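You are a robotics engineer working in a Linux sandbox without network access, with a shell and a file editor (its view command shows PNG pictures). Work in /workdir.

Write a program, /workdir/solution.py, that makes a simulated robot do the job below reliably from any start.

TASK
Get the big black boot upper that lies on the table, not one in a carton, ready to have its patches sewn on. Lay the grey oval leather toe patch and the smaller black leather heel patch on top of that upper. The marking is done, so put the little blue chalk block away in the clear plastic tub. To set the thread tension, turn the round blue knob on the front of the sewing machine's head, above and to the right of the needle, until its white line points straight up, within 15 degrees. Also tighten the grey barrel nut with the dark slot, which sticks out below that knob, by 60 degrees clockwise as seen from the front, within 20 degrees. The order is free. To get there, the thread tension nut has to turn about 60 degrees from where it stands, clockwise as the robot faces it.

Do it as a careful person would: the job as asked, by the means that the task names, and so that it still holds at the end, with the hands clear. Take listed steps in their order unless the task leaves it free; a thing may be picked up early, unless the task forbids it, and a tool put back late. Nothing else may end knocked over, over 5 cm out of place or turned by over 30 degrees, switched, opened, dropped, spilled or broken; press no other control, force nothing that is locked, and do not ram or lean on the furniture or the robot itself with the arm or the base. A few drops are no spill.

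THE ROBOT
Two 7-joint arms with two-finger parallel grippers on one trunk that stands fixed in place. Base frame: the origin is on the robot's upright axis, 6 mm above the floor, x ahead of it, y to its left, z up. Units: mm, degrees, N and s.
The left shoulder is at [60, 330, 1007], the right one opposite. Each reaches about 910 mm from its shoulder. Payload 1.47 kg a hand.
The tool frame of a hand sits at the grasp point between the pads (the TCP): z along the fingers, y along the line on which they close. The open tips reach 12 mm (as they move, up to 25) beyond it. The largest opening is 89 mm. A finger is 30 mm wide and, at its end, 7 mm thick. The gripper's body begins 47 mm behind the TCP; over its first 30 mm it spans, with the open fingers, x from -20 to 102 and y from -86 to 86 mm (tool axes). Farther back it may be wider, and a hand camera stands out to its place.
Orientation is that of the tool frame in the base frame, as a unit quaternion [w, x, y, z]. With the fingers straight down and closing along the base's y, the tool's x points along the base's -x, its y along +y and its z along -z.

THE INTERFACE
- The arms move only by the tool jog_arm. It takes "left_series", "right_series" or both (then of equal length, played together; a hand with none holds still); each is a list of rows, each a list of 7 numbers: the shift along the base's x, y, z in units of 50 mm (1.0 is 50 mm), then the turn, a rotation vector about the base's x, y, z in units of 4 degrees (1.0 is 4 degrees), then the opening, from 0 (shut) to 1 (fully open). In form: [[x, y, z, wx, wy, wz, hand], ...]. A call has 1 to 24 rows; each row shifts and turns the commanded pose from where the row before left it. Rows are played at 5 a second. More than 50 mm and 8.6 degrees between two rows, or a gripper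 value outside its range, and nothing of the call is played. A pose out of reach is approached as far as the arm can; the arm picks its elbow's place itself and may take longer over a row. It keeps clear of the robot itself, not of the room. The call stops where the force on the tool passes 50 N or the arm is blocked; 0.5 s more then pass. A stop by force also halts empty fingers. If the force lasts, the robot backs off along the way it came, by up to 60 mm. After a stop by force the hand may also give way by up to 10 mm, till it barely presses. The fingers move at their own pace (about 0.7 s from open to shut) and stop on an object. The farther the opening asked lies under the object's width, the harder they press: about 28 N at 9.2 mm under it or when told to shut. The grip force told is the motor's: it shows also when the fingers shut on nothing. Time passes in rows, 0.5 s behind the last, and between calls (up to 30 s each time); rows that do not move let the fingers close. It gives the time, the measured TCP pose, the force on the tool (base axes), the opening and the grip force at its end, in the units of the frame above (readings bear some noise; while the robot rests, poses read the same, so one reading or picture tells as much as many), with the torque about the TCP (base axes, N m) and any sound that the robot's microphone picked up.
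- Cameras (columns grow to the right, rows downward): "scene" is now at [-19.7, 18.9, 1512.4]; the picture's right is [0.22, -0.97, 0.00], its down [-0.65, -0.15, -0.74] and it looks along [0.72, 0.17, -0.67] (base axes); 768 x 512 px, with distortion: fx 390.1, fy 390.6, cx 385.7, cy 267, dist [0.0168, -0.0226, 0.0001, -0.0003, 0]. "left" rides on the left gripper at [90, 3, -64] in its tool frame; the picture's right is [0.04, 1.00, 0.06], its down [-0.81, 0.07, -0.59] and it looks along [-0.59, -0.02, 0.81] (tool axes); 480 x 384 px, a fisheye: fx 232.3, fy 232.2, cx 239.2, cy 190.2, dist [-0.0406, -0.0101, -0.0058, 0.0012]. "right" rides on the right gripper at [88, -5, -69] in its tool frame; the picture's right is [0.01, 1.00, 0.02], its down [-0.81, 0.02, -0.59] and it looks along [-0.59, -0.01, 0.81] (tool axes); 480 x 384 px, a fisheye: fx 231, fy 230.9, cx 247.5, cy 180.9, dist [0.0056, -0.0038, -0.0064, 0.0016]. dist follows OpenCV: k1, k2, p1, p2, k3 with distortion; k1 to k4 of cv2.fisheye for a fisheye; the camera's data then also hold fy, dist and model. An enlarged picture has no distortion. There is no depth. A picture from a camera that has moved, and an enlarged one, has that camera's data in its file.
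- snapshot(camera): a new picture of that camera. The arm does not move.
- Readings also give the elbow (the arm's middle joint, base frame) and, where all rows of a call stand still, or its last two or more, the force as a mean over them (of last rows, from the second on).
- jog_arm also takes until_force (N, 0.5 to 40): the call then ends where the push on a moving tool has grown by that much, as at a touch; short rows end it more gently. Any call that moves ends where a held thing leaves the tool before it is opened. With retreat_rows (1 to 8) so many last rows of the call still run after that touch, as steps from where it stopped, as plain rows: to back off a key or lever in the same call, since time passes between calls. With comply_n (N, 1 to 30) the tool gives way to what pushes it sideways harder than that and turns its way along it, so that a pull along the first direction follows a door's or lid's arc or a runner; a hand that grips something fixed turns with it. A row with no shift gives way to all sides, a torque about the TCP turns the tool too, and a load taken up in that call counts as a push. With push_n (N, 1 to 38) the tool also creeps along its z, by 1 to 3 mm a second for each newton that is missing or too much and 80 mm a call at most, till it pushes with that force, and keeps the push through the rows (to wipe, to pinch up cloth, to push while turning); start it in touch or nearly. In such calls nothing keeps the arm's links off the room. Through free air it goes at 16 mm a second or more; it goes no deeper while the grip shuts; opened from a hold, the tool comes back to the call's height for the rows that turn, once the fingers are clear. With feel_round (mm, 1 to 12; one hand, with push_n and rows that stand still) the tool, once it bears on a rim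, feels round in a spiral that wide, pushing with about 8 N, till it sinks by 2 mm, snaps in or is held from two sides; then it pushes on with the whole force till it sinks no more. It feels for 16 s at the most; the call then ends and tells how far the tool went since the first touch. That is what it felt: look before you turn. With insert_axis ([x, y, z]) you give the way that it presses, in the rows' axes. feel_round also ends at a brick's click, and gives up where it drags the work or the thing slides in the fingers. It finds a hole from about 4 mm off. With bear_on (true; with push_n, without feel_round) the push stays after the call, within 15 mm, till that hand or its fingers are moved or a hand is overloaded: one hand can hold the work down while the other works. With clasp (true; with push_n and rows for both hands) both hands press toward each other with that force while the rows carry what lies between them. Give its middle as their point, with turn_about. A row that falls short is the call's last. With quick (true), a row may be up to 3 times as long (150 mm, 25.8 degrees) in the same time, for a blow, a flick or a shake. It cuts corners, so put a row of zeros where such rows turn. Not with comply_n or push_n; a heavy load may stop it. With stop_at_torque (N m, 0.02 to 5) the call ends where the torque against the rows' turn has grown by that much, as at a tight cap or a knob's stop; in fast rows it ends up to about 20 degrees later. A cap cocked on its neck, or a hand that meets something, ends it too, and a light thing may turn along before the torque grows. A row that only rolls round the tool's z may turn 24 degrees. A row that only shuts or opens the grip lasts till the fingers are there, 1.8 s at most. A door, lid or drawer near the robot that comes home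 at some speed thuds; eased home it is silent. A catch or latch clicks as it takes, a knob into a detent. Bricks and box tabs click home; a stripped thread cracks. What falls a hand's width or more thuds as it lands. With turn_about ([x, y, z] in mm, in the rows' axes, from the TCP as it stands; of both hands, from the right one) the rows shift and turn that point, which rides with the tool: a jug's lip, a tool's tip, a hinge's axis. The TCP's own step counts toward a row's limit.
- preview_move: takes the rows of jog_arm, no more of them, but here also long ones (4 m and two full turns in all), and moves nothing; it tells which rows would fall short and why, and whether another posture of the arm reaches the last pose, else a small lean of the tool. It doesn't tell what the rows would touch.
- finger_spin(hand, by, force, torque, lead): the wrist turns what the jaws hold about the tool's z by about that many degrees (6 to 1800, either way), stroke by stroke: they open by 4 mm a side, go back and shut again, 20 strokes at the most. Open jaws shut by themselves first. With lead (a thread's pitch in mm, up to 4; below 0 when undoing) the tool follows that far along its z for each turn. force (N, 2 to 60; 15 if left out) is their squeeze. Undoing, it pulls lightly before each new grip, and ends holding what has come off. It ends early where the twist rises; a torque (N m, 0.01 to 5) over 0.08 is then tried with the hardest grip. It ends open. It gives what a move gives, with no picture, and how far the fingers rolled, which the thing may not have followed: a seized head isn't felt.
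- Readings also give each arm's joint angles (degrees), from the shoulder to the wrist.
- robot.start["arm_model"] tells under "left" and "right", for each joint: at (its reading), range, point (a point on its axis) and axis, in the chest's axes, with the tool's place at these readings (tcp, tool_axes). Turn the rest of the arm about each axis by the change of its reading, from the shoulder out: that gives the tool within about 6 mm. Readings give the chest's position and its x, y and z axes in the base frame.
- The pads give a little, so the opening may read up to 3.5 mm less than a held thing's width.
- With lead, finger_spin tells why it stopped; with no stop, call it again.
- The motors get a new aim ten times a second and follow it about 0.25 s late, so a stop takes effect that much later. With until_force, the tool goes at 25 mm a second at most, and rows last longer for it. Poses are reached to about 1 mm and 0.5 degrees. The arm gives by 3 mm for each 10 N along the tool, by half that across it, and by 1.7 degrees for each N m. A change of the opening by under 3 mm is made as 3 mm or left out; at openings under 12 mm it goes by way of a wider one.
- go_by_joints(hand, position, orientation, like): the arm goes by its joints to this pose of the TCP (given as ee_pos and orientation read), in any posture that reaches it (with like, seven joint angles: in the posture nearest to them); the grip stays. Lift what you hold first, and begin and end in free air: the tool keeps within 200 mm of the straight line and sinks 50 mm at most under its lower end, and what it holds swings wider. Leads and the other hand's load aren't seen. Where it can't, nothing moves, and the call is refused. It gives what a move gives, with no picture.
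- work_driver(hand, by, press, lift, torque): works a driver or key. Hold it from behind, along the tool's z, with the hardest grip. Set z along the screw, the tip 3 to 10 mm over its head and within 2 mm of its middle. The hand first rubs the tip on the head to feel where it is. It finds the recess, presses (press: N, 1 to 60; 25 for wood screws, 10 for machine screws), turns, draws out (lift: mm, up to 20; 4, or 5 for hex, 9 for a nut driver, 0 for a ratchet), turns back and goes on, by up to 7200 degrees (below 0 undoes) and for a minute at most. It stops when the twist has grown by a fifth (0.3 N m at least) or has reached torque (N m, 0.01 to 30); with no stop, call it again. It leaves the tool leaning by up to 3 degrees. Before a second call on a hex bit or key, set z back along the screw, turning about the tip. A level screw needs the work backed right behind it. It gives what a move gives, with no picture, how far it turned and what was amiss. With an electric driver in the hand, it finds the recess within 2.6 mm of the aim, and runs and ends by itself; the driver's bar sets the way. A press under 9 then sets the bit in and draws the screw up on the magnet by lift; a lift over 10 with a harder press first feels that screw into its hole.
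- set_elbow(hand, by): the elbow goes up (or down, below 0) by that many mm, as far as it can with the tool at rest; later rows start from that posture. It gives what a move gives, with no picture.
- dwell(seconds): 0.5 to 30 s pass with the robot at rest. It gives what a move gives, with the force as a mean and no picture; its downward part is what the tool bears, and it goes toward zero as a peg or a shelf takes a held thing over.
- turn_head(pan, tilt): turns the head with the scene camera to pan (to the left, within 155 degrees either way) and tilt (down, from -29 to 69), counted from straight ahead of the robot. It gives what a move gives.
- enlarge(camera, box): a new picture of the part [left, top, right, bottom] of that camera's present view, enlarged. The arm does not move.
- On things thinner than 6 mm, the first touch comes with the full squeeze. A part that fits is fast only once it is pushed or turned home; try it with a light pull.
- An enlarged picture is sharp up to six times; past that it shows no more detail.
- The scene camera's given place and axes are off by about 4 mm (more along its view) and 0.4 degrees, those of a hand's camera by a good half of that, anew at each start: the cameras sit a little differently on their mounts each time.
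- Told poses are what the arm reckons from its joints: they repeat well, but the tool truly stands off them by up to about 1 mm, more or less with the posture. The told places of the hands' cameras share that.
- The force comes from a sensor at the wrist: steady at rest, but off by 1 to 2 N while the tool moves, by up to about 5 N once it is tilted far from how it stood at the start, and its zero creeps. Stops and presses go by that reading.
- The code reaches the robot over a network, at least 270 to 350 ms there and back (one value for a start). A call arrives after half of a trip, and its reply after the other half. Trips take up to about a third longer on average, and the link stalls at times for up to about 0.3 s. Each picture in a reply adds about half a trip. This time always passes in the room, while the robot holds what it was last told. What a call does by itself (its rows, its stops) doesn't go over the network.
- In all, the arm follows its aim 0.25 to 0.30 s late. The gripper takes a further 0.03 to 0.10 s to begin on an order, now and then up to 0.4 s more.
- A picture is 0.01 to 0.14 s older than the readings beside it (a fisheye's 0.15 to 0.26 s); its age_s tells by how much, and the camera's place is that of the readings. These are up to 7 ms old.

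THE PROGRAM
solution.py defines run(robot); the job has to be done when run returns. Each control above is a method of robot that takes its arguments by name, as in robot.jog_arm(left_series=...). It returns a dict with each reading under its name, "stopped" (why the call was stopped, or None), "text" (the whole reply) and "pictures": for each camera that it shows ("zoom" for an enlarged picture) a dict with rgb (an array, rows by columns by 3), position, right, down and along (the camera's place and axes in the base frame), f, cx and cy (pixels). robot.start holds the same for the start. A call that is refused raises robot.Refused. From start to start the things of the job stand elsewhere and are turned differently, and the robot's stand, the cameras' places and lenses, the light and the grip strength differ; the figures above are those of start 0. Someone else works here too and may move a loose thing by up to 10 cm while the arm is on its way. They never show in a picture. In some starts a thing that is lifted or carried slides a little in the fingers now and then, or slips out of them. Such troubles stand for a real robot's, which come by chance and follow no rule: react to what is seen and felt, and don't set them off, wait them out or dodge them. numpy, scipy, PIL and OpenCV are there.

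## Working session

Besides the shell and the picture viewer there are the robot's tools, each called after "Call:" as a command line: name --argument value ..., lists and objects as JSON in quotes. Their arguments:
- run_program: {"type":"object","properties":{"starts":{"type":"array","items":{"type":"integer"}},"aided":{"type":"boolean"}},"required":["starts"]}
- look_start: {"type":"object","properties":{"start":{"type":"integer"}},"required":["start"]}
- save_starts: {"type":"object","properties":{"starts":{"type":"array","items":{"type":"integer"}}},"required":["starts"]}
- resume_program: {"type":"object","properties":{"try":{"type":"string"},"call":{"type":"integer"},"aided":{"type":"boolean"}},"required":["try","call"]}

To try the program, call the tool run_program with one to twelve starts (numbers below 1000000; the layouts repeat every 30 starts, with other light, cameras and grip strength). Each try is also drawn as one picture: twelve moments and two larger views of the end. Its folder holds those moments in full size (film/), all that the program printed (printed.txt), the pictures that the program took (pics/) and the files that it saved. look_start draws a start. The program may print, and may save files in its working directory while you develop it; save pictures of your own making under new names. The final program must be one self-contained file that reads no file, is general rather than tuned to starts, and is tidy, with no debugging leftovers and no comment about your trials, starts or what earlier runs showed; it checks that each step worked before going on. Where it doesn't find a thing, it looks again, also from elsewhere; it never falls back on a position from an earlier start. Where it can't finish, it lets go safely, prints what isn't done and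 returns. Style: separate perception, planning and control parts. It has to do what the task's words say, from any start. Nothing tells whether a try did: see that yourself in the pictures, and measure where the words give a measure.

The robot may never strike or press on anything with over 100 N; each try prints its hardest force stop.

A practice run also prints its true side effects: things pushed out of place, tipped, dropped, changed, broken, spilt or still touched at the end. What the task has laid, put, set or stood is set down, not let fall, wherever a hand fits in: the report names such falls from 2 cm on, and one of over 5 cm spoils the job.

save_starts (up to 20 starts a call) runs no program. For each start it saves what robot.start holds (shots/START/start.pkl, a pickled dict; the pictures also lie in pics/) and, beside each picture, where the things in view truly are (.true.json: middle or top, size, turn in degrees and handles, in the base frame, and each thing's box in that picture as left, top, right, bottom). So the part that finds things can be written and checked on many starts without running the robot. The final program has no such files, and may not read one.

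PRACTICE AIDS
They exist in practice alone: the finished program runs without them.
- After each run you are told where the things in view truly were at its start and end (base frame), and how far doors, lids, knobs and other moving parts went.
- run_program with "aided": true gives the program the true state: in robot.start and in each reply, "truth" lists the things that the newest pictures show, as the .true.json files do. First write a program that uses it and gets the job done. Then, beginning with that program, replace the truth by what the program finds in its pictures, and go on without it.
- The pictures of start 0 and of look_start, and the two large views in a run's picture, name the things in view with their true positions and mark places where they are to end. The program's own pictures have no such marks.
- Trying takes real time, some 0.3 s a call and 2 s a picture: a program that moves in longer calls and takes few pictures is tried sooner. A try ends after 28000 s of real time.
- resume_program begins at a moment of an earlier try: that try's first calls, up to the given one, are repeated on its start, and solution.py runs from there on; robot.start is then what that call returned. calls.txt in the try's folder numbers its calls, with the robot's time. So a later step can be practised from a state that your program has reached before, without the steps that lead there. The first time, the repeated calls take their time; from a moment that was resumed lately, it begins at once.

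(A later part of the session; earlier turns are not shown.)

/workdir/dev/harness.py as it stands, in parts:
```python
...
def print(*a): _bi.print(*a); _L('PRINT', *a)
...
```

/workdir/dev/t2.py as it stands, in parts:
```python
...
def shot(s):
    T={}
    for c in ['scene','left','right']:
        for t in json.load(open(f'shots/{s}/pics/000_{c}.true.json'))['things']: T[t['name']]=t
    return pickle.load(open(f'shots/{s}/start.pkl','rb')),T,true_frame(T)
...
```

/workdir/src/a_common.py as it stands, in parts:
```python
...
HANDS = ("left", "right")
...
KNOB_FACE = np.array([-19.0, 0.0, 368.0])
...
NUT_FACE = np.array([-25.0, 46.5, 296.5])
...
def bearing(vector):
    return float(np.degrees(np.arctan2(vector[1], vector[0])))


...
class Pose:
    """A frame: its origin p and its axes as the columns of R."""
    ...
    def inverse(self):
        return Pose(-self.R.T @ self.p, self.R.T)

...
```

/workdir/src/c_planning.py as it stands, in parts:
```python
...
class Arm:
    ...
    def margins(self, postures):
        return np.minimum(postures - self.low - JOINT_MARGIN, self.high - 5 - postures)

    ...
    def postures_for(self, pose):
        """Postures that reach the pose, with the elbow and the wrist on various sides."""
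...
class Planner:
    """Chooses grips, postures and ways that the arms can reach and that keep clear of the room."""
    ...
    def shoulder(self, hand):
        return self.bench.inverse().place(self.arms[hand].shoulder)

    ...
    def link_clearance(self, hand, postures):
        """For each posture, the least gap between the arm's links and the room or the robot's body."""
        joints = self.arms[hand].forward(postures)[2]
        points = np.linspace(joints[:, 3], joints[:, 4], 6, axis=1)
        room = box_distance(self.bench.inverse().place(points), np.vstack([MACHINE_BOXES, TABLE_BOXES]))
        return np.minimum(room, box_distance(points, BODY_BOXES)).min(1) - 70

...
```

```bash
cd /workdir && cat src/d_control.py src/e_job.py
```

```text
# =============================================================================
# Control
# =============================================================================

BASE = Pose(np.zeros(3), np.eye(3))
MOST_ROWS = 24


class Rig:
    """The robot, with poses given in a chosen frame."""

    def __init__(self, robot):
        self.robot, self.readings, self.frame = robot, dict(robot.start), BASE
        self.openings = {hand: self.width(hand) for hand in HANDS}

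    def call(self, tool, **arguments):
        try:
            reply = getattr(self.robot, tool)(**arguments)
        except self.robot.Refused as refusal:
            raise Trouble(f"{tool} was refused: {refusal}") from refusal
        self.readings.update(reply)
        return reply

    # --- readings

    def pose(self, hand):
        axes = Rotation.from_quat(np.roll(self.readings[f"{hand}_orientation"], -1)).as_matrix()
        return self.frame.inverse() @ Pose(np.array(self.readings[f"{hand}_ee_pos"]), axes)

    def postures(self):
        return {hand: np.array(self.readings[f"{hand}_joint angles"]) for hand in HANDS}

    def width(self, hand):
        return self.readings[f"{hand}_grip_width"]

    def is_holding(self, hand):
        return self.openings[hand] == 0 and self.width(hand) > 2

    # --- pictures

    def picture(self, camera, data):
        if camera not in HANDS:
            return Picture(data, self.frame)
        spheres = hand_spheres(self.width(camera))
        return Picture(data, self.frame, np.c_[self.pose(camera).place(spheres[:, :3]), spheres[:, 3]])

    def look(self, camera):
        return self.picture(camera, self.call("snapshot", camera=camera)["pictures"][camera])

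    def enlarge(self, camera, box):
        return self.picture(camera, self.call("enlarge", camera=camera, box=box)["pictures"]["zoom"])

    def look_closely(self, camera, middle, half_size):
        return self.enlarge(camera, self.look(camera).box_round(middle + CUBE_CORNERS * half_size))

    # --- motions

    def row(self, hand, shift=np.zeros(3), twist=np.zeros(3)):
        return [*(shift / 50).tolist(), *(twist / 4).tolist(), min(self.openings[hand] / FULL_OPENING, 1.0)]

    def rows_through(self, hand, poses, step, degrees):
        way = list(poses_along([self.pose(hand), *poses], step, degrees))
        return [self.row(hand, *start.step_to(end)) for start, end in zip(way, way[1:])] + [self.row(hand)]

    def play(self, hand, rows, **options):
        """Play the rows; tells why they were stopped, if they were."""
        for first in range(0, len(rows), MOST_ROWS):
            stopped = self.call("jog_arm", **{f"{hand}_series": rows[first:first + MOST_ROWS]}, **options)["stopped"]
            if stopped:
                return stopped
        return None

    def check_arrival(self, hand, pose, stopped):
        shift, twist = self.pose(hand).step_to(pose)
        if stopped or np.linalg.norm(shift) > 5 or np.linalg.norm(twist) > 4:
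            raise Trouble(stopped or f"the {hand} hand fell short of its aim")

    def move(self, hand, *poses, step=30.0, degrees=7.0, **options):
        """Go straight from pose to pose."""
        self.check_arrival(hand, poses[-1], self.play(hand, self.rows_through(hand, poses, step, degrees), **options))

    def creep(self, hand, *poses, force=4.0, step=4.0):
        """Go slowly and stop at a touch; tells whether there was one."""
        return bool(self.play(hand, self.rows_through(hand, poses, step, 3.0), until_force=force))

    def swing(self, hand, pose, posture):
        """Go by the joints to a pose that is given in the base frame."""
        orientation = np.roll(Rotation.from_matrix(pose.R).as_quat(), 1)
        reply = self.call("go_by_joints", hand=hand, position=pose.p.tolist(), orientation=orientation.tolist(),
                          like=posture.tolist())
        self.check_arrival(hand, self.frame.inverse() @ pose, reply["stopped"])

    def set_fingers(self, hand, opening, step=FULL_OPENING, **options):
        start, rows = self.width(hand), []
        for between in np.linspace(start, opening, int(abs(opening - start) / step) + 2)[1:]:
            self.openings[hand] = float(between)
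            rows.append(self.row(hand))
        self.play(hand, rows + [self.row(hand)] * 2, **options)


# =============================================================================
# The job
# =============================================================================

NUT_TURN = 60.0
ANGLE_TOLERANCE = 5.0
ATTEMPTS = 5


class Job:
    def __init__(self, robot):
        self.rig, self.planner = Rig(robot), Planner(robot.start)
        self.work_heading = robot.start["head pan, tilt"][0]
        self.head_bench = None      # the bench frame as the head camera sees it
        self.bare_upper = None      # a picture of the upper before any patch lies on it
        self.slot_at_first = None
        self.seat_heights = {}

    # --- getting about

    def set_bench(self, bench):
        self.rig.frame = self.planner.bench = bench

    def swing_through(self, hand, postures):
        for posture in postures:
            for leg in self.planner.legs(hand, self.rig.postures()[hand], posture):
                self.rig.swing(hand, self.planner.arms[hand].pose_at(leg), leg)

    def rest(self, *hands):
        for hand in hands:
            present, goal = self.rig.postures()[hand], self.planner.resting_posture(hand, self.work_heading)
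            if np.abs(goal - present).max() > 20:
                self.swing_through(hand, self.planner.route(hand, present, goal))

    def begin(self, plan):
        """Bring the plan's hand to its first pose, with the other hand out of the way."""
        self.rest(*(hand for hand in HANDS if hand != plan.hand))
        present = self.rig.postures()[plan.hand]
        if np.abs(plan.posture - present).max() > 10:
            self.swing_through(plan.hand, self.planner.route(plan.hand, present, plan.posture))
        self.rig.openings[plan.hand] = plan.opening
        self.rig.move(plan.hand, plan.poses[0])

    def find_workplace(self):
        """Clear the view, then find the sewing machine, looking round if need be."""
        for hand in HANDS:
            self.swing_through(hand, [self.planner.resting_posture(hand, self.work_heading, folded)
                                      for folded in (True, False)])
        for aside, tilt in ((0, 42), (-25, 35), (25, 35), (-70, 40), (70, 40)):
            self.rig.call("turn_head", pan=float(np.clip(self.work_heading + aside, -150, 150)), tilt=tilt)
            picture = self.rig.look("scene")
            bench = find_bench(picture)
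            if bench:
                marks = bench.place([point for _, point in LANDMARKS.values()])
                box = picture.box_round((marks[:, None] + 35 * CUBE_CORNERS).reshape(-1, 3))
                self.head_bench = find_bench(self.rig.enlarge("scene", box)) or bench
                self.set_bench(self.head_bench)
                return
        raise Trouble("the sewing machine is not to be seen")

    # --- the knob and the nut

    def read_control(self, hand, face, read):
        reading = read(self.rig.look_closely(hand, face, (5, 40, 40)), face)
        if reading is None:
            raise Trouble("its mark is not to be seen")
        return reading

    def face_control(self, face, read):
        """Stand before a control. Gives the hand, its pose on the control's axis, the face and the angle.

        The camera's own error turns with the hand, so two looks at different rolls tell it from the
        control's place. A light touch then gives the depth.
        """
        plan = self.planner.plan_turning(face, 2 * KNOB_RADIUS + 16, self.rig.postures())
        self.begin(plan)
        hand, equations, seen = plan.hand, [], []
        for roll in (LONGEST_STROKE / 2, -LONGEST_STROKE / 2):
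            self.rig.move(hand, plan.poses[0].rolled(roll))
            middle, angle = self.read_control(hand, face, read)
            equations.append(np.hstack([np.eye(2), self.rig.pose(hand).R[1:, :2]]))
            seen.append(middle[1:])
        y, z, *_ = np.linalg.solve(np.vstack(equations), np.concatenate(seen))
        away = Pose(np.array([plan.poses[0].p[0], y, z]), plan.poses[0].R)
        probe = away.rolled(-LONGEST_STROKE / 2)
        self.rig.openings[hand] = 0.0
        self.rig.move(hand, probe.advanced(STAND_OFF - 30))
        if not self.rig.creep(hand, probe.advanced(STAND_OFF + 25), step=3.0):
            raise Trouble("it is not to be felt")
        touch = self.rig.pose(hand)
        face = np.array([touch.advanced(tip_reach(0)).p[0], y, z])
        self.rig.move(hand, touch.advanced(-20))
        return hand, Pose(face - (STAND_OFF + tip_reach(plan.opening)) * X, away.R), face, angle

    def turn_control(self, hand, away, degrees, depth):
        """One stroke: take the control so deep between the finger tips, turn it and let go."""
        degrees = float(np.clip(degrees, -LONGEST_STROKE, LONGEST_STROKE))
        opening = 2 * KNOB_RADIUS + 12
        grip = away.advanced(STAND_OFF + depth - 1.5)
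        self.rig.openings[hand] = opening
        self.rig.move(hand, away.advanced(STAND_OFF - 10).rolled(-degrees / 2))
        if self.rig.creep(hand, grip.rolled(-degrees / 2)):
            raise Trouble("the fingers met something beside it")
        self.rig.set_fingers(hand, 0.0)
        if not 15 < self.rig.width(hand) < opening - 5:
            raise Trouble("the fingers missed it")
        self.rig.play(hand, self.rig.rows_through(hand, [self.rig.pose(hand).rolled(degrees)], 30, 5),
                      stop_at_torque=1.2)
        self.rig.set_fingers(hand, opening)
        self.rig.move(hand, Pose(away.p, self.rig.pose(hand).R), step=20)

    def adjust_control(self, hand, away, face, angle, read, still_to_turn, depth):
        for _ in range(3):
            if abs(still_to_turn(angle)) > ANGLE_TOLERANCE:
                self.turn_control(hand, away, still_to_turn(angle), depth)
                _, angle = self.read_control(hand, face, read)
        self.rig.move(hand, Pose(away.p, self.rig.pose(hand).R))
        if abs(still_to_turn(angle)) > ANGLE_TOLERANCE:
            raise Trouble(f"it is still {still_to_turn(angle):.0f} degrees off")

    def set_knob(self):
        hand, away, face, angle = self.face_control(KNOB_FACE, read_knob)
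        self.set_bench(self.rig.frame @ Pose(face - KNOB_FACE, np.eye(3)))
        self.adjust_control(hand, away.shifted(KNOB_FACE - face), KNOB_FACE, angle, read_knob, lambda line: -line, 11)

    def tighten_nut(self):
        hand, away, face, angle = self.face_control(NUT_FACE, read_nut)
        if self.slot_at_first is None:
            self.slot_at_first = angle
        self.adjust_control(hand, away, face, angle, read_nut,
                            lambda slot: wrapped(self.slot_at_first + NUT_TURN - slot, 180), 14)

    # --- the patches

    def survey_leather(self):
        """With the arms out of sight: the patches beside the upper, and those on it."""
        self.rest(*HANDS)
        picture = Picture(self.rig.call("snapshot", camera="scene")["pictures"]["scene"], self.head_bench)
        upper = self.planner.upper = self.planner.upper or find_upper(picture)
        if upper is None:
            raise Trouble("the boot upper is not to be seen")
        box = picture.box_round(at_height(upper.centre - (60, 20), 20) + CUBE_CORNERS * (150, 170, 20))
        close_up = Picture(self.rig.call("enlarge", camera="scene", box=box)["pictures"]["zoom"], self.head_bench)
        self.bare_upper = self.bare_upper or close_up
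        return find_loose_leather(picture, upper), []

    def feel_seat(self, seat):
        """How high the upper is at a seat."""
        plan = self.planner.plan_feeling(seat, self.rig.postures())
        self.begin(plan)
        if not self.rig.creep(plan.hand, plan.poses[1], force=3.0):
            raise Trouble("the upper is not to be felt")
        spheres = hand_spheres(0)
        height = (self.rig.pose(plan.hand).place(spheres[:, :3])[:, 2] - spheres[:, 3]).min()
        self.rig.move(plan.hand, plan.poses[0])
        return height

    def move_patch(self, patch, seat, seat_height):
        for _ in range(3):
            plan = self.planner.plan_patch(patch, seat, self.rig.postures())
            self.begin(plan)
            seen = find_loose_leather(self.rig.look(plan.hand), self.planner.upper, patch.centre - 170, patch.centre + 170)
            if not seen:
                raise Trouble("the patch is no longer there")
            expected, patch = patch, min(seen, key=lambda sheet: np.linalg.norm(sheet.centre - patch.centre))
            if np.linalg.norm(patch.centre - expected.centre) < 10:
                break
        hand, (hover, pinch, _, beside, over, down) = plan.hand, plan.poses
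        pinch = pinch.shifted(at_height(patch.centre - expected.centre))
        self.rig.move(hand, pinch.shifted(18 * Z))
        if not self.rig.creep(hand, pinch.shifted(-12 * Z), force=3.0, step=2.5):
            raise Trouble("the table is not to be felt")
        self.rig.look(hand)
        self.rig.set_fingers(hand, 0.0, step=5.0, push_n=5)
        self.rig.move(hand, hover, step=15)
        if not self.rig.is_holding(hand):
            raise Trouble("the pinch missed the patch")
        hang = np.abs((patch.outline - pinch.p[:2]) @ pinch.R[:2, 1]).max() + 3 - tip_reach(0)
        release = down.shifted((seat_height - UPPER_HEIGHT / 2) * Z).advanced(-hang)
        self.rig.move(hand, beside, Pose(at_height(release.p[:2], over.p[2]), over.R))
        self.rig.move(hand, release, step=10)
        self.rig.look(hand)
        self.rig.set_fingers(hand, 70.0, step=12.0)
        self.rig.move(hand, hover_over(release), step=20)
        self.rig.look(hand)

    def lay_patches(self):
        loose, laid = self.survey_leather()
        seats = patch_seats(self.planner.upper)
        heights = [self.feel_seat(seat) for seat in seats]
        print("heights", seats, heights)
        for seat, height in zip(seats, heights):
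            patch = min(loose, key=lambda sheet: np.linalg.norm(sheet.centre - seat))
            self.move_patch(patch, seat, height)
            loose, laid = self.survey_leather()

    # --- the chalk

    def sight_chalk(self, hand, near):
        return find_chalk(self.rig.look_closely(hand, at_height(near, 15), (45, 45, 15)), near)

    def sight_tub(self, hand, near):
        return find_tub(self.rig.look_closely(hand, at_height(near, 40), (70, 70, 40)), near)

    def survey_chalk(self):
        """Look down on the table's left part until both the chalk and the tub have been seen."""
        chalk = tub = None
        for spot in ((80, 500), (170, 580), (0, 380)):
            plan = self.planner.plan_overview(np.array(spot, float), self.rig.postures())
            self.begin(plan)
            picture = self.rig.look(plan.hand)
            rough_chalk, rough_tub = find_chalk(picture), find_tub(picture)
            chalk = (rough_chalk and self.sight_chalk(plan.hand, rough_chalk.pose.p[:2])) or chalk
            tub = (rough_tub and self.sight_tub(plan.hand, rough_tub.centre)) or tub
            if chalk and tub:
                self.planner.tub = tub
                return chalk
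        raise Trouble(f"the {'tub' if chalk else 'chalk'} is not to be seen")

    def pick_chalk(self, chalk):
        """Gives the hand that holds the chalk, and the chalk in that hand's frame."""
        plan = self.planner.plan_chalk_grip(chalk, self.rig.postures())
        self.begin(plan)
        hand, (hover, grip) = plan.hand, plan.poses
        self.rig.move(hand, grip.advanced(-45))
        seen = self.sight_chalk(hand, chalk.pose.p[:2])
        if not seen or np.linalg.norm(seen.pose.p - chalk.pose.p) > 10:
            raise Trouble("the chalk has moved")
        grip = grip.shifted(at_height((seen.pose.p - chalk.pose.p)[:2]))
        if self.rig.creep(hand, grip.advanced(-35), grip, step=5.0):
            raise Trouble("the fingers met something beside the chalk")
        self.rig.set_fingers(hand, 0.0)
        if not self.rig.is_holding(hand):
            raise Trouble("the fingers missed the chalk")
        held = Chalk(self.rig.pose(hand).inverse() @ seen.pose, seen.size)
        self.rig.move(hand, hover, step=20)
        return hand, held

    def lower_chalk(self, hand, held):
        width = self.rig.width(hand)
        for _ in range(4):
            carry, way = self.planner.plan_chalk_release(hand, self.rig.pose(hand), held, width, self.rig.postures()[hand])
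            self.rig.move(hand, *carry)
            picture, expected = self.rig.look(hand), self.planner.tub
            tub = find_tub(picture, expected.centre) or find_tub(picture)
            if tub is None:
                raise Trouble("the tub is no longer there")
            self.planner.tub = tub
            if np.linalg.norm(tub.centre - expected.centre) < 6:
                break
        way = [pose.shifted(at_height(tub.centre - expected.centre)) for pose in way]
        self.rig.creep(hand, *way, force=3.0, step=5.0)
        self.rig.look(hand)
        self.rig.set_fingers(hand, width + RELEASE_GAP)
        self.rig.move(hand, *way[-2::-1], step=10)

    def put_chalk_away(self):
        chalk = self.survey_chalk()
        if not self.planner.tub.holds(chalk):
            self.lower_chalk(*self.pick_chalk(chalk))
            chalk = self.survey_chalk()
        if not self.planner.tub.holds(chalk):
            raise Trouble("the chalk lies beside the tub")


def run(robot):
    job = Job(robot)
    job.find_workplace()
    for step in (job.set_knob, job.tighten_nut, job.lay_patches, job.put_chalk_away):
        step()
    job.rest(*HANDS)
```

```bash
cd /workdir && cat dev/harness.py dev/build.sh dev/t2.py; ls runs shots
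```

```text
# ---------------------------------------------------------------- dev harness
import functools, time as _time, traceback as _tb, builtins as _bi
np.set_printoptions(precision=1, suppress=True, linewidth=200)
_log = open('log.txt', 'w'); _S = {'truth': {}, 'n': 0}
def _L(*a): _bi.print(*a, file=_log, flush=True)
def print(*a): _bi.print(*a); _L('PRINT', *a)
def _fmt(v):
    if isinstance(v, Pose): return 'Pose(%s z%s x%s)' % (v.p, np.array2string(v.R[:, 2], precision=2), np.array2string(v.R[:, 0], precision=2))
    if isinstance(v, Sheet): return 'Sheet(%s h%.0f a%.0f)' % (v.centre, v.heading, v.area)
    if isinstance(v, Chalk): return 'Chalk(%s h%.0f %s)' % (v.pose.p, bearing(v.pose.R[:, 0]), v.size)
    if isinstance(v, Tub): return 'Tub(%s %.3f)' % (v.centre, v.scale)
    if isinstance(v, Plan): return 'Plan(%s q%s %s .. %s)' % (v.hand, np.round(v.posture), _fmt(v.poses[0]), _fmt(v.poses[-1]))
    if isinstance(v, (list, tuple)): return '[' + ', '.join(_fmt(x) for x in v) + ']'
    if isinstance(v, float): return '%.1f' % v
    return str(v)
def _wrap(f):
    @functools.wraps(f)
    def g(*a, **k):
        t = _time.process_time()
        try: r = f(*a, **k)
        except Trouble as e: _L('  !', f.__name__, 'TROUBLE', e); raise
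        _L('  >', f.__name__, _fmt(r), '(%.1fs)' % (_time.process_time() - t), globals().get('DEBUG') or ''); globals().get('DEBUG', {}).clear(); return r
    return g
for _n in list(globals()):
    if _n.startswith(('find_', 'read_')): globals()[_n] = _wrap(globals()[_n])
for _n in dir(Planner):
    if _n.startswith('plan_') or _n == 'route': setattr(Planner, _n, _wrap(getattr(Planner, _n)))
for _c in [c for c in list(globals().values()) if isinstance(c, type) and (c.__name__ in ('Job',) or c.__name__.endswith('Task'))]:
    for _n, _f in list(vars(_c).items()):
        if callable(_f) and not _n.startswith('_') and _n not in ('rest', 'begin', 'swing_through', 'set_bench') and not isinstance(_f, staticmethod): setattr(_c, _n, _wrap(_f))
_call = Rig.call
def _traced(self, tool, **a):
    _S['n'] += 1
    rep = _call(self, tool, **a)
    h = a.get('hand') or ('left' if 'left_series' in a else 'right' if 'right_series' in a else None)
    opts = {k: v for k, v in a.items() if not k.endswith('series') and k not in ('position', 'orientation', 'like', 'hand')}
    if h:
        ex = [l for l in rep['text'].split('\n') if not l.startswith(('left_', 'right_', 'chest', 'head', 'clock', 'truth')) and 'joints allow' not in l]
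        _L('%d t=%.0f' % (_S['n'], rep['clock']), tool[:3], h[0], self.pose(h).p, 'F', rep[h + '_ft_force'], 'w', rep[h + '_grip_width'], 'q', np.round(rep[h + '_joint angles']).astype(int), opts or '', ' | '.join(ex)[:200])
    else: _L('%d' % _S['n'], tool, opts)
    for t in rep.get('truth') or []:
        n = t['name']
        if any(w in n for w in ('patch', 'chalk', 'tub', 'knob', 'tension nut', 'at the machine')):
            key = (tuple(t['centre']), t.get('now'), t.get('lies_open'), t.get('tilt'))
            if _S['truth'].get(n) != key and self.frame is not BASE:
                _S['truth'][n] = key
                _L('     TRUE', n, self.frame.inverse().place(t['centre']), {k: t[k] for k in ('now', 'lies_open', 'yaw', 'tilt') if k in t}, np.round(self.frame.inverse().place(t['own_corners'])).astype(int).tolist() if 'patch' in n else '')
    return rep
Rig.call = _traced
_run = run
def run(robot):
    try: _run(robot)
    except Exception:
        _L(_tb.format_exc()); _bi.print('EXC', _tb.format_exc()[-300:])
#!/bin/bash
cd /workdir
if [ "$1" = final ]; then cat src/[a-e]_*.py > solution.py; else cat src/[a-e]_*.py dev/harness.py $1 > solution.py; fi
python3 -m py_compile solution.py
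import sys,json,pickle,time,glob; sys.path.insert(0,'dev')
exec(''.join(open(f).read() for f in sorted(glob.glob('src/[a-e]_*.py'))))
np.set_printoptions(precision=0,suppress=True,linewidth=200)
def true_frame(T):
    u=np.array(T['boot upper at the machine']['own_corners']); v=u[2]-u[1]
    yaw=np.degrees(np.arctan2(v[1],v[0])-np.arctan2(139,486)+0.01)
    return Pose(np.array(T['blue pre-tension knob']['pivot'])-368*Z,turn(Z,yaw))
def shot(s):
    T={}
    for c in ['scene','left','right']:
        for t in json.load(open(f'shots/{s}/pics/000_{c}.true.json'))['things']: T[t['name']]=t
    return pickle.load(open(f'shots/{s}/start.pkl','rb')),T,true_frame(T)
def desc(p): return '(h%.0f l%.0f)'%(bearing(p.R[:,0]),np.degrees(np.arccos(min(1,-p.R[2,2]))))
if __name__=='__main__':
  D=pickle.load(open('runs/009_start0/data.pkl','rb')); upper=find_upper(Picture(D['scene'],true_frame(D['truth'])))
  for s in map(int,sys.argv[1:]):
    d,T,F=shot(s); I=F.inverse(); P=Planner(d); P.bench=F; P.upper=upper
    rest={h:P.resting_posture(h,d['head pan, tilt'][0]) for h in HANDS}
    def show(n,f):
        t=time.time()
        try:
            p=f(); r=P.route(p.hand,rest[p.hand],p.posture); print(s,n,p.hand,p.posture,desc(p.poses[0]),desc(p.poses[-1]),len(r),'%.1fs'%(time.time()-t)); return p
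        except Trouble as e: print(s,n,'TROUBLE',e,'%.1fs'%(time.time()-t))
    show('knob',lambda:P.plan_turning(KNOB_FACE,48,rest)); show('nut',lambda:P.plan_turning(NUT_FACE,48,rest))
    seats=patch_seats(upper)
    show('feel',lambda:P.plan_feeling(seats[0],rest))
    for n,y,seat in (('heel',-78,seats[0]),('toe',-230,seats[1])): show(n,lambda:P.plan_patch(Sheet(None,np.array([-104.,y]),90,5000),seat,rest))
    show('over',lambda:P.plan_overview(np.array([80.,500]),rest))
    t=T['clear tub']; P.tub=Tub(I.place(t['centre'])[:2],t['size'][2]/77); t=T['blue chalk holder']; c=Chalk(I@Pose(np.array(t['centre']),turn(Z,t['yaw'])),np.array(t['size']))
    p=show('chalk',lambda:P.plan_chalk_grip(c,rest))
    if p:
        t=time.time(); held=Chalk(p.poses[1].inverse()@c.pose,c.size)
        try:
            carry,way=P.plan_chalk_release(p.hand,p.poses[0],held,p.opening-24,p.posture); print(s,'tub',len(carry),desc(way[-1]),'w',p.opening-24,'fall %.0f'%(way[-1].place(held.corner_centres())[:,2].min()-3),'%.1fs'%(time.time()-t))
        except Trouble as e: print(s,'TROUBLE',e)
runs:
002_start2
003_start0
004_start0
005_start0
006_start0
007_start0
008_start0
009_start0
009_start15
009_start2

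shots:
0
1
10
11
12
13
14
15
16
17
18
19
2
3
4
5
6
7
8
9
```

```bash
cd /workdir && dev/build.sh && echo ok
```

```text
ok
```

Call:
run_program --starts '[0]' --aided true

```text
start 0: the program ran to its end; ended at 94 s after 54 calls; force stops 0; side effects: none; picture: runs/010_start0/film.png
truly, at the start (base frame, mm): grey toe patch middle [575.0, -267.0, 755.0], its own corners [[546.0, -313.0, 755.0], [612.0, -307.0, 755.0], [593.0, -223.0, 755.0], [548.0, -227.0, 755.0]], 100% lying open; boot upper at the machine middle [693.0, 175.0, 772.0], its own corners [[461.0, 227.0, 700.0], [459.0, -24.0, 714.0], [945.0, 115.0, 759.0], [821.0, 320.0, 755.0]], 93% lying open; black heel patch middle [574.0, -117.0, 755.0], its own corners [[544.0, -161.0, 755.0], [604.0, -161.0, 755.0], [595.0, -74.0, 755.0], [552.0, -74.0, 755.0]], 100% lying open; blue chalk holder middle [563.0, 478.0, 769.0], turned 151.0 degrees; clear tub middle [820.0, 437.0, 794.0], turned -152.0 degrees; blue pre-tension knob middle [665.0, -39.0, 1122.0], turned to -70.0 degrees (shut -90.0, open 90.0); thread tension nut middle [666.0, 8.0, 1051.0], turned to 0.0 degrees (shut -90.0, open 90.0); counter reset key middle [672.0, -260.0, 1114.0], slid to -0.0 (shut 0.0, open 2.0)
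truly, at the end (base frame, mm): grey toe patch middle [575.0, -267.0, 755.0], its own corners [[546.0, -313.0, 755.0], [612.0, -307.0, 755.0], [593.0, -223.0, 755.0], [548.0, -227.0, 755.0]], 100% lying open; boot upper at the machine middle [693.0, 175.0, 772.0], its own corners [[461.0, 227.0, 700.0], [459.0, -24.0, 714.0], [945.0, 115.0, 759.0], [821.0, 320.0, 755.0]], 93% lying open; black heel patch middle [574.0, -117.0, 755.0], its own corners [[544.0, -161.0, 755.0], [604.0, -161.0, 755.0], [595.0, -74.0, 755.0], [552.0, -74.0, 755.0]], 100% lying open; blue chalk holder middle [563.0, 478.0, 769.0], turned 151.0 degrees; clear tub middle [820.0, 437.0, 794.0], turned -152.0 degrees; blue pre-tension knob middle [665.0, -39.0, 1122.0], turned to -0.5 degrees (shut -90.0, open 90.0); thread tension nut middle [666.0, 8.0, 1051.0], turned to 59.6 degrees (shut -90.0, open 90.0); needle lamp key middle [691.0, 5.0, 1025.0], slid to -0.0 (shut 0.0, open 2.0); large stitch key middle [691.0, 23.0, 1007.0], slid to -0.0 (shut 0.0, open 2.0); needle bar middle [717.0, 61.0, 1001.0], slid to -0.0 (shut 0.0, open 28.0); thread take-up middle [681.0, 47.0, 1167.0], slid to -0.0 (shut 0.0, open 45.0); presser bar middle [722.0, 78.0, 981.0], slid to -0.0 (shut 0.0, open 12.0); roller foot middle [717.0, 83.0, 951.0], turned to -0.0 degrees (shut 0.0, open 360.0); feed wheel middle [717.0, 71.0, 923.0], turned to 0.0 degrees (shut 0.0, open 360.0); hook cover middle [729.0, 31.0, 920.0], turned to -0.0 degrees (shut 0.0, open 120.0); counter reset key middle [672.0, -260.0, 1114.0], slid to -0.0 (shut 0.0, open 2.0)
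truly, parts that move: blue pre-tension knob turns from -90 (shut) to 90 (open) degrees: -70 at the start, -70 to -0.5 on the way, -0.5 at the end; thread tension nut turns from -90 (shut) to 90 (open) degrees: 0 at the start, 0 to 59.6 on the way, 59.6 at the end; counter reset key slides from 0 (shut) to 2 (open) mm: -0 at the start, -0 to -0 on the way, -0 at the end; power switch turns from -12 (shut) to 12 (open) degrees: 12 at the start, 12 to 12 on the way, 12 at the end; back-tack key slides from 0 (shut) to 2 (open) mm: -0 at the start, -0 to -0 on the way, -0 at the end; handwheel turns from 0 (shut) to 360 (open) degrees: 0 at the start, 0 to 0 on the way, 0 at the end; stitch length dial turns from -60 (shut) to 60 (open) degrees: 0 at the start, 0 to 0 on the way, 0 at the end; half-stitch key slides from 0 (shut) to 2 (open) mm: -0 at the start, -0 to -0 on the way, -0 at the end
EXC                           ~~~~~~~~~~~~~~~~~~^^^^^^^^^^^^^^^^^^^^^
  File "solution.py", line 1261, in g
    try: r = f(*a, **k)
             ~^^^^^^^^^
  File "solution.py", line 743, in route
    raise Trouble("there is no free way for the arm")
<run_path>.Trouble: there is no free way for the arm
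```

```bash
cd /workdir && cut -c1-260 runs/010_start0/log.txt | head -120
```

```text
1 t=3 go_ l [ 279.4  555.5 1264.7] F [-0.8, -0.5, -0.2] w 88.9 q [ -29  -19  -11   85   -4  114 -117]  
2 t=5 go_ l [ -90.9  612.7 1243.2] F [-0.1, -0.5, 0.0] w 88.9 q [-113  -20   -4   90   -1  110  -89]  
3 t=7 go_ l [-176.1  776.2 1025.4] F [-0.6, -0.3, -1.1] w 88.9 q [-116   30   -3   65    1  110  -61]  
4 t=10 go_ r [ 370.3 -426.9 1267.4] F [-0.3, 0.8, -0.1] w 88.9 q [ -16  -16   -1   82    0  114 -114]  
5 t=12 go_ r [ 131.7 -642.  1243.7] F [-0.2, 0.1, 0.2] w 88.9 q [-73 -20  -3  90  -1 110 -88]  
6 t=14 go_ r [ 173.2 -822.1 1026.5] F [-0.3, 0.0, 0.4] w 88.9 q [-76  30  -2  65   1 110 -61]  
7 turn_head {'pan': 12.9, 'tilt': 42}
8 snapshot {'camera': 'scene'}
  > find_bench Pose([673.5 -38.5 756.5] z[0. 0. 1.] x[1.   0.01 0.  ]) (0.0s) 
9 enlarge {'camera': 'scene', 'box': [472, 162, 703, 352]}
  > find_bench Pose([672.  -38.9 756.9] z[0. 0. 1.] x[1.   0.01 0.  ]) (0.0s) 
  > find_workplace None (0.1s) 
  > plan_turning Plan(right q[ 51.  18.   0. 121.  58. -65. -34.] Pose([-96.9   0.  368. ] z[1. 0. 0.] x[0. 0. 1.]) .. Pose([-96.9   0.  368. ] z[1. 0. 0.] x[ 0.   -0.64  0.77])) (0.2s) 
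  > route [[ 37.4   1.3  -0.2  60.2   2.7 -61.3 -46.1], [ 51.   18.3   0.  120.5  58.3 -65.3 -34. ]] (0.3s) 
10 t=18 go_ r [-166.7 -794.8  408. ] F [0.4, -0.4, -0.5] w 88.9 q [-48  23  -1  63   1  68 -57]  
     TRUE grey toe patch [ -98.7 -227.4   -1.9] {'lies_open': 1.0} [[-128, -273, -2], [-62, -268, -2], [-80, -184, -2], [-125, -187, -2]]
     TRUE boot upper at the machine [ 22.6 213.7  15.1] {'lies_open': 0.93} 
     TRUE black heel patch [-98.6 -77.4  -1.9] {'lies_open': 1.0} [[-129, -121, -2], [-69, -122, -2], [-77, -35, -2], [-120, -34, -2]]
     TRUE blue chalk holder [-105.2  517.7   12.1] {'yaw': 151.0, 'tilt': 0} 
     TRUE clear tub [151.5 474.8  37.1] {'yaw': -152.0, 'tilt': 0} 
     TRUE blue pre-tension knob [ -7.   -0.  365.1] {'now': -70.0} 
     TRUE thread tension nut [ -5.7  46.9 294.1] {'now': 0.0} 
11 t=20 go_ r [  48.5 -531.6  684.6] F [-0.7, -0.5, 0.2] w 88.9 q [-20  16   0  62   1  24 -53]  
12 t=23 go_ r [ -82.5 -215.5  935.1] F [1.0, 0.2, 0.2] w 88.9 q [  9   8  -1  62   2 -19 -49]  
13 t=25 go_ r [-407.2 -147.4 1019.7] F [1.0, 0.7, 0.1] w 88.9 q [ 25   1  12  60   3 -61 -47]  
14 t=27 go_ r [-133.3  -16.8  751.2] F [0.6, -0.6, 0.1] w 88.9 q [ 38  10   7  90  30 -64 -40]  
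15 t=29 go_ r [-96.3  -0.2 368.4] F [0.1, -0.2, 0.2] w 88.9 q [ 50  18   1 120  58 -66 -34]  
16 t=31 jog r [-97.6   0.6 368.4] F [0.1, -0.4, -0.1] w 48.4 q [ 50  18   1 120  58 -66 -34]  
17 t=34 jog r [-96.5  -0.2 367.5] F [0.2, 0.1, -0.4] w 48.4 q [ 46  18   5 120  58 -66   5]  
18 snapshot {'camera': 'right'}
19 enlarge {'camera': 'right', 'box': [180, 85, 330, 220]}
  > read_knob [[-19.   -0.9 367.7], -70.5] (0.0s) 
  > read_control [[-19.   -0.9 367.7], -70.5] (0.1s) 
20 t=38 jog r [-96.8  -0.5 367. ] F [0.1, 0.0, 0.0] w 48.4 q [ 53  18  -2 120  59 -65 -74]  
21 snapshot {'camera': 'right'}
22 enlarge {'camera': 'right', 'box': [183, 82, 334, 219]}
  > read_knob [[-19.    1.8 367.6], -69.9] (0.0s) 
  > read_control [[-19.    1.8 367.6], -69.9] (0.1s) 
23 t=40 jog r [-71.8  -0.2 366.2] F [-0.1, -0.3, -0.3] w 0.0 q [ 52  21  -4 117  57 -62 -74]  
24 t=44 jog r [-40.4  -0.3 366. ] F [-0.6, -0.3, 0.1] w 0.0 q [ 50  25  -5 111  56 -59 -74] {'until_force': 4.0} stopped in row 13 (right hand): the force on the tool changed by as much as was asked; the commanded pose now lies on the row's line, as far along 
25 t=45 jog r [-60.4   0.6 366.3] F [0.5, -0.1, -0.4] w 0.0 q [ 51  22  -4 115  57 -61 -74]  
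  > face_control [right, Pose([-93.9   0.3 366.1] z[1. 0. 0.] x[0. 0. 1.]), [-15.9   0.3 366.1], -69.9] (0.7s) 
26 t=46 jog r [-51.8  -0.9 367.6] F [-0.1, 0.0, -0.1] w 43.7 q [ 49  23  -4 113  55 -60 -68]  
27 t=48 jog r [-32.4  -0.3 368.5] F [0.2, -0.5, -0.1] w 43.7 q [ 48  26  -4 109  55 -58 -69] {'until_force': 4.0} 
28 t=50 jog r [-32.6   0.5 368.2] F [-0.2, 1.1, -0.2] w 30.0 q [ 48  26  -4 109  55 -58 -69]  
29 t=54 jog r [-32.7  -0.2 368.3] F [0.3, -1.0, -0.3] w 30.0 q [ 39  26   7 108  54 -62  -2] {'stop_at_torque': 1.2} 
     TRUE blue pre-tension knob [-10.1  -0.4 367. ] {'now': -0.6} 
30 t=56 jog r [-32.6  -0.2 368.3] F [0.2, -0.1, -0.3] w 43.7 q [ 39  26   7 108  54 -62  -2]  
     TRUE blue pre-tension knob [-10.1  -0.4 367. ] {'now': -0.5} 
31 t=58 jog r [-96.9   1.  368.4] F [0.2, 0.0, -0.2] w 43.7 q [ 42  20  10 119  57 -68  -1]  
  > turn_control None (0.0s) 
32 snapshot {'camera': 'right'}
33 enlarge {'camera': 'right', 'box': [182, 87, 330, 220]}
  > read_knob [[-19.   -0.2 368. ], 0.0] (0.0s) 
  > read_control [[-19.   -0.2 368. ], 0.0] (0.1s) 
34 t=60 jog r [-96.3   0.1 367.4] F [0.0, 0.2, -0.1] w 43.7 q [ 42  20   9 119  57 -68  -1]  
  > adjust_control None (0.1s) 
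  > set_knob None (0.8s) 
  > plan_turning Plan(right q[ 55.  32.   0. 114.  59. -71. -28.] Pose([-102.9   46.5  296.5] z[1. 0. 0.] x[0. 0. 1.]) .. Pose([-102.9   46.5  296.5] z[1. 0. 0.] x[ 0.   -0.64  0.77])) (0.2s) 
  > route [[ 54.5  32.4   0.  113.9  59.  -71.  -28.4]] (0.0s) 
35 t=62 go_ r [-102.8   47.   296.3] F [0.2, -0.5, -0.6] w 43.7 q [ 54  32   0 114  59 -71 -29]  
36 t=63 jog r [-102.9   46.   296.4] F [0.0, -0.2, -0.1] w 47.6 q [ 54  33   0 113  59 -71 -29]  
37 t=65 jog r [-103.4   46.6  296.7] F [0.1, -0.3, -0.4] w 47.6 q [ 49  33   6 113  58 -74  10]  
38 snapshot {'camera': 'right'}
39 enlarge {'camera': 'right', 'box': [182, 85, 332, 220]}
  > read_nut [[-25.   48.2 294.5], 8.0] (0.8s) 
  > read_control [[-25.   48.2 294.5], 8.0] (0.8s) 
40 t=70 jog r [-103.3   46.4  296.5] F [-0.2, -0.3, -0.1] w 47.6 q [ 59  32  -5 114  61 -69 -68]  
41 snapshot {'camera': 'right'}
42 enlarge {'camera': 'right', 'box': [183, 84, 334, 219]}
  > read_nut [[-25.   45.3 295. ], 12.0] (0.8s) 
  > read_control [[-25.   45.3 295. ], 12.0] (0.8s) 
43 t=74 jog r [-78.   46.9 296.3] F [0.0, -0.3, -0.3] w 0.0 q [ 57  35  -6 110  59 -66 -68]  
44 t=77 jog r [-50.3  47.2 296.2] F [-0.8, -0.3, -0.1] w 0.0 q [ 56  38  -7 105  58 -64 -68] {'until_force': 4.0} stopped in row 12 (right hand): the force on the tool changed by as much as was asked; the commanded pose now lies on the row's line, as far along
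45 t=78 jog r [-70.5  46.6 296.7] F [0.1, -0.3, 0.1] w 0.0 q [ 57  36  -6 109  59 -66 -68]  
  > face_control [right, Pose([-103.8   47.   296.4] z[1. 0. 0.] x[0. 0. 1.]), [-25.8  47.  296.4], 12.0] (1.9s) 
46 t=80 jog r [-58.5  47.7 296.5] F [-0.1, 0.0, 0.0] w 43.7 q [ 55  37  -5 107  57 -65 -58]  
47 t=82 jog r [-37.   46.4 296.7] F [-0.2, -0.2, 0.0] w 43.7 q [ 53  39  -6 103  56 -63 -59] {'until_force': 4.0} 
48 t=84 jog r [-36.1  46.8 296.7] F [0.4, 0.0, -0.1] w 25.7 q [ 53  39  -6 103  56 -63 -59]  
49 t=87 jog r [-36.3  46.3 296.5] F [-0.2, -0.7, 0.2] w 25.7 q [ 44  39   5 102  54 -67  -3] {'stop_at_torque': 1.2} 
     TRUE thread tension nut [ -8.7  46.6 296. ] {'now': 59.6} 
50 t=89 jog r [-36.3  46.3 296.5] F [-0.1, -0.2, 0.0] w 44.5 q [ 44  39   5 102  54 -67  -3]  
51 t=91 jog r [-104.2   47.2  296.6] F [0.3, -0.1, -0.3] w 44.5 q [ 48  33   8 113  57 -74  -1]  
  > turn_control None (0.0s) 
52 snapshot {'camera': 'right'}
53 enlarge {'camera': 'right', 'box': [182, 89, 327, 219]}
  > read_nut [[-25.8  47.4 294.7], 68.0] (0.8s) 
  > read_control [[-25.8  47.4 294.7], 68.0] (0.8s) 
54 t=94 jog r [-104.    47.3  296.5] F [0.3, -0.2, -0.3] w 44.5 q [ 48  33   8 113  57 -74  -1]  
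  > adjust_control None (0.9s) 
  > tighten_nut None (2.7s) 
  ! route TROUBLE there is no free way for the arm
  ! survey_leather TROUBLE there is no free way for the arm
  ! lay_patches TROUBLE there is no free way for the arm
Traceback (most recent call last):
  File "solution.py", line 1293, in run
    try: _run(robot)
         ~~~~^^^^^^^
  File "solution.py", line 1238, in run
    step()
    ~~~~^^
  File "solution.py", line 1261, in g
    try: r = f(*a, **k)
             ~^^^^^^^^^
  File "solution.py", line 1156, in lay_patches
    loose, laid = self.survey_leather()
                  ~~~~~~~~~~~~~~~~~~~^^
  File "solution.py", line 1261, in g
    try: r = f(*a, **k)
             ~^^^^^^^^^
  File "solution.py", line 1105, in survey_leather
    self.rest(*HANDS)
    ~~~~~~~~~^^^^^^^^
  File "solution.py", line 1001, in rest
    self.swing_through(hand, self.planner.route(hand, present, goal))
                             ~~~~~~~~~~~~~~~~~~^^^^^^^^^^^^^^^^^^^^^
  File "solution.py", line 1261, in g
    try: r = f(*a, **k)
             ~^^^^^^^^^
  File "solution.py", line 743, in route
```

```bash
cd /workdir && cat > dev/t3.py <<'EOF'
import sys; sys.path.insert(0,'dev')
from t2 import *
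for s in map(int,sys.argv[1:]):
    d,T,F=shot(s); I=F.inverse(); P=Planner(d); P.bench=F
    print(s,'robot in bench',I.p,bearing(I.R[:,0]),'pan',d['head pan, tilt'],[P.shoulder(h) for h in HANDS])
    for name,face in (('knob',KNOB_FACE),('nut',NUT_FACE)):
      for h in HANDS:
        arm=P.arms[h]
        for so in (55,-15):
            pose=Pose(face-(so+23)*X,np.array([Z,-Y,X]).T)
            q=arm.postures_for(F@pose)
            if len(q):
                q=np.unique(np.round(q),axis=0)
                for r,m,c in zip(q,arm.margins(q).min(1),P.link_clearance(h,q)): print(name,h,so,r,'%.0f %.0f'%(m,c))
print(P.arms['left'].low,P.arms['left'].high); print(P.arms['left'].points, P.arms['left'].axes*10, P.arms['left'].known_posture)
EOF
python3 dev/t3.py 15
```

```text
15 robot in bench [-698.   28. -750.] -52.11446077879089 pan [44.8, 43.1] [array([-401.,  183.,  257.]), array([-922., -222.,  257.])]
knob left 55 [-110. -179.   50.  171.  108.   87.    8.] -71 -99
knob left 55 [-56. -88.  50. 177. -26.  -2.  76.] -1 -94
knob left 55 [-28. -65.  25. 169. -91.  33. 119.] 7 35
knob left 55 [-28. -21.  50. 162.  82. -67. -27.] 14 101
knob left 55 [ -2. -15.  25. 162.  79. -77. -29.] 12 148
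knob left 55 [  11.  -57.    0.  170. -101.   66.  115.] 6 177
knob left 55 [ 23. -13.   0. 162.  78. -82. -31.] 7 174
knob left 55 [  48.  -65.  -25.  172. -112.   96.  107.] 4 213
knob left 55 [ 49. -14. -25. 161.  76. -88. -32.] 1 196
knob left 55 [ 75. -20. -50. 161.  72. -97. -35.] -8 217
knob left 55 [  82.  -94.  -50.  176. -146.  131.   82.] 0 158
knob left -15 [-100.  -95.   50.  163.  -59.  -38.  116.] 13 81
knob left -15 [ -75.  -66.   50.  150. -140.    3. -175.] -6 -37
knob left -15 [-44. -14.  50. 158.  65. -66. -22.] 18 124
knob left -15 [ -41.  -47.   25.  159. -115.   31.  139.] 17 34
knob left -15 [-18.  -9.  25. 158.  64. -72. -25.] 17 160
knob left -15 [  -8.  -43.    0.  161. -116.   51.  127.] 15 148
knob left -15 [  8.  -8.   0. 157.  63. -75. -27.] 14 179
knob left -15 [  24.  -49.  -25.  163. -121.   70.  117.] 13 194
knob left -15 [ 33.  -9. -25. 157.  63. -78. -29.] 11 198
knob left -15 [  58.  -75.  -50.  167. -137.  100.   97.] 9 192
knob left -15 [ 59. -12. -50. 156.  61. -83. -32.] 6 213
knob right 55 [  43.   55.   50.   62. -145.   35.  109.] 22 155
knob right 55 [  55.   48.   25.   59. -136.   28.  120.] 27 116
knob right 55 [  68.   47.    0.   56. -128.   20.  130.] 24 84
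knob right 55 [  80.   50.  -25.   53. -120.   12.  140.] 21 56
knob right 55 [  89.   57.  -50.   49. -110.    3.  150.] 17 35
knob right 55 [ 94.  71. -50.  46.  78. -14. -29.] 14 10
knob right 55 [ 95.  68. -50.  55.  53. -16.  -6.] 23 5
nut left 55 [-138.  123.   50. -171.  137.  100.   51.] -203 7
nut left 55 [ -59.  -90.   50.  171. -127.   -5.  177.] -7 -102
nut left 55 [ -54.  -97.   50. -173.  -57.   -7.  106.] -205 -92
nut left 55 [-31.  -5.  50. 177.  72. -84.  -5.] -1 111
nut left 55 [ -27.  -74.   25. -178. -100.   29.  129.] -210 28
nut left 55 [ -6.  -3.  25. 176.  71. -87.  -6.] 0 114
nut left 55 [   2.  -69.    0. -176. -107.   58.  120.] -208 172
nut left 55 [ 18.  -3.   0. 176.  71. -88.  -6.] 0 115
nut left 55 [  27.  -76.  -25. -173. -119.   82.  110.] -205 200
nut left 55 [  42.  -91.  -50. -171. -139.  102.   96.] -203 178
nut left 55 [  42.  -90.  -50. -171. -139.  101.   96.] -203 180
nut left 55 [ 43.  -3. -25. 176.  70. -89.  -7.] 0 114
nut left 55 [ 68.  -4. -50. 176.  70. -91.  -7.] -2 113
nut left -15 [ -66.  -61.   50.  164. -140.   19. -175.] -6 -66
nut left -15 [-52.   3.  50. 169.  50. -86.  -8.] 3 136
nut left -15 [ -41.  -48.   25.  169. -130.   36.  156.] 7 31
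nut left -15 [-27.   2.  25. 169.  50. -85.  -7.] 4 136
nut left -15 [ -16.  -45.    0.  172. -129.   50.  142.] 4 123
nut left -15 [ -2.   2.   0. 170.  51. -85.  -7.] 4 130
nut left -15 [   9.  -50.  -25.  174. -133.   65.  129.] 2 199
nut left -15 [ 23.   2. -25. 170.  51. -84.  -6.] 5 131
nut left -15 [  31.  -66.  -50.  177. -142.   82.  112.] -1 199
nut left -15 [ 48.   3. -50. 170.  51. -83.  -5.] 6 131
nut right 55 [  47.   61.   50.   63. -152.   43.  114.] 15 147
nut right 55 [  59.   54.   25.   61. -142.   36.  126.] 25 107
nut right 55 [  73.   52.    0.   58. -132.   28.  136.] 26 67
nut right 55 [  85.   55.  -25.   55. -122.   20.  145.] 23 35
nut right 55 [  94.   62.  -50.   52. -110.   10.  154.] 16 11
[-175. -116. -175.   -3. -175.  -95. -175.] [175. 118. 175. 181. 175. 178. 175.]
[[  60.  330. 1007.]
 [  60.  330. 1007.]
 [ -16.  438. 1269.]
 [  18.  405. 1292.]
 [ 150.  296. 1598.]
 [ 150.  296. 1598.]
 [ 207.  245. 1502.]] [[  0.   0. -10.]
 [  8.   6.   0.]
 [  3.  -4.  -9.]
 [  7.   7.  -1.]
 [ -5.   4.  -7.]
 [  7.   7.  -0.]
 [ -0.   0.  10.]] [  55.  -27.   -9.   68.   -6.  138. -138.]
```

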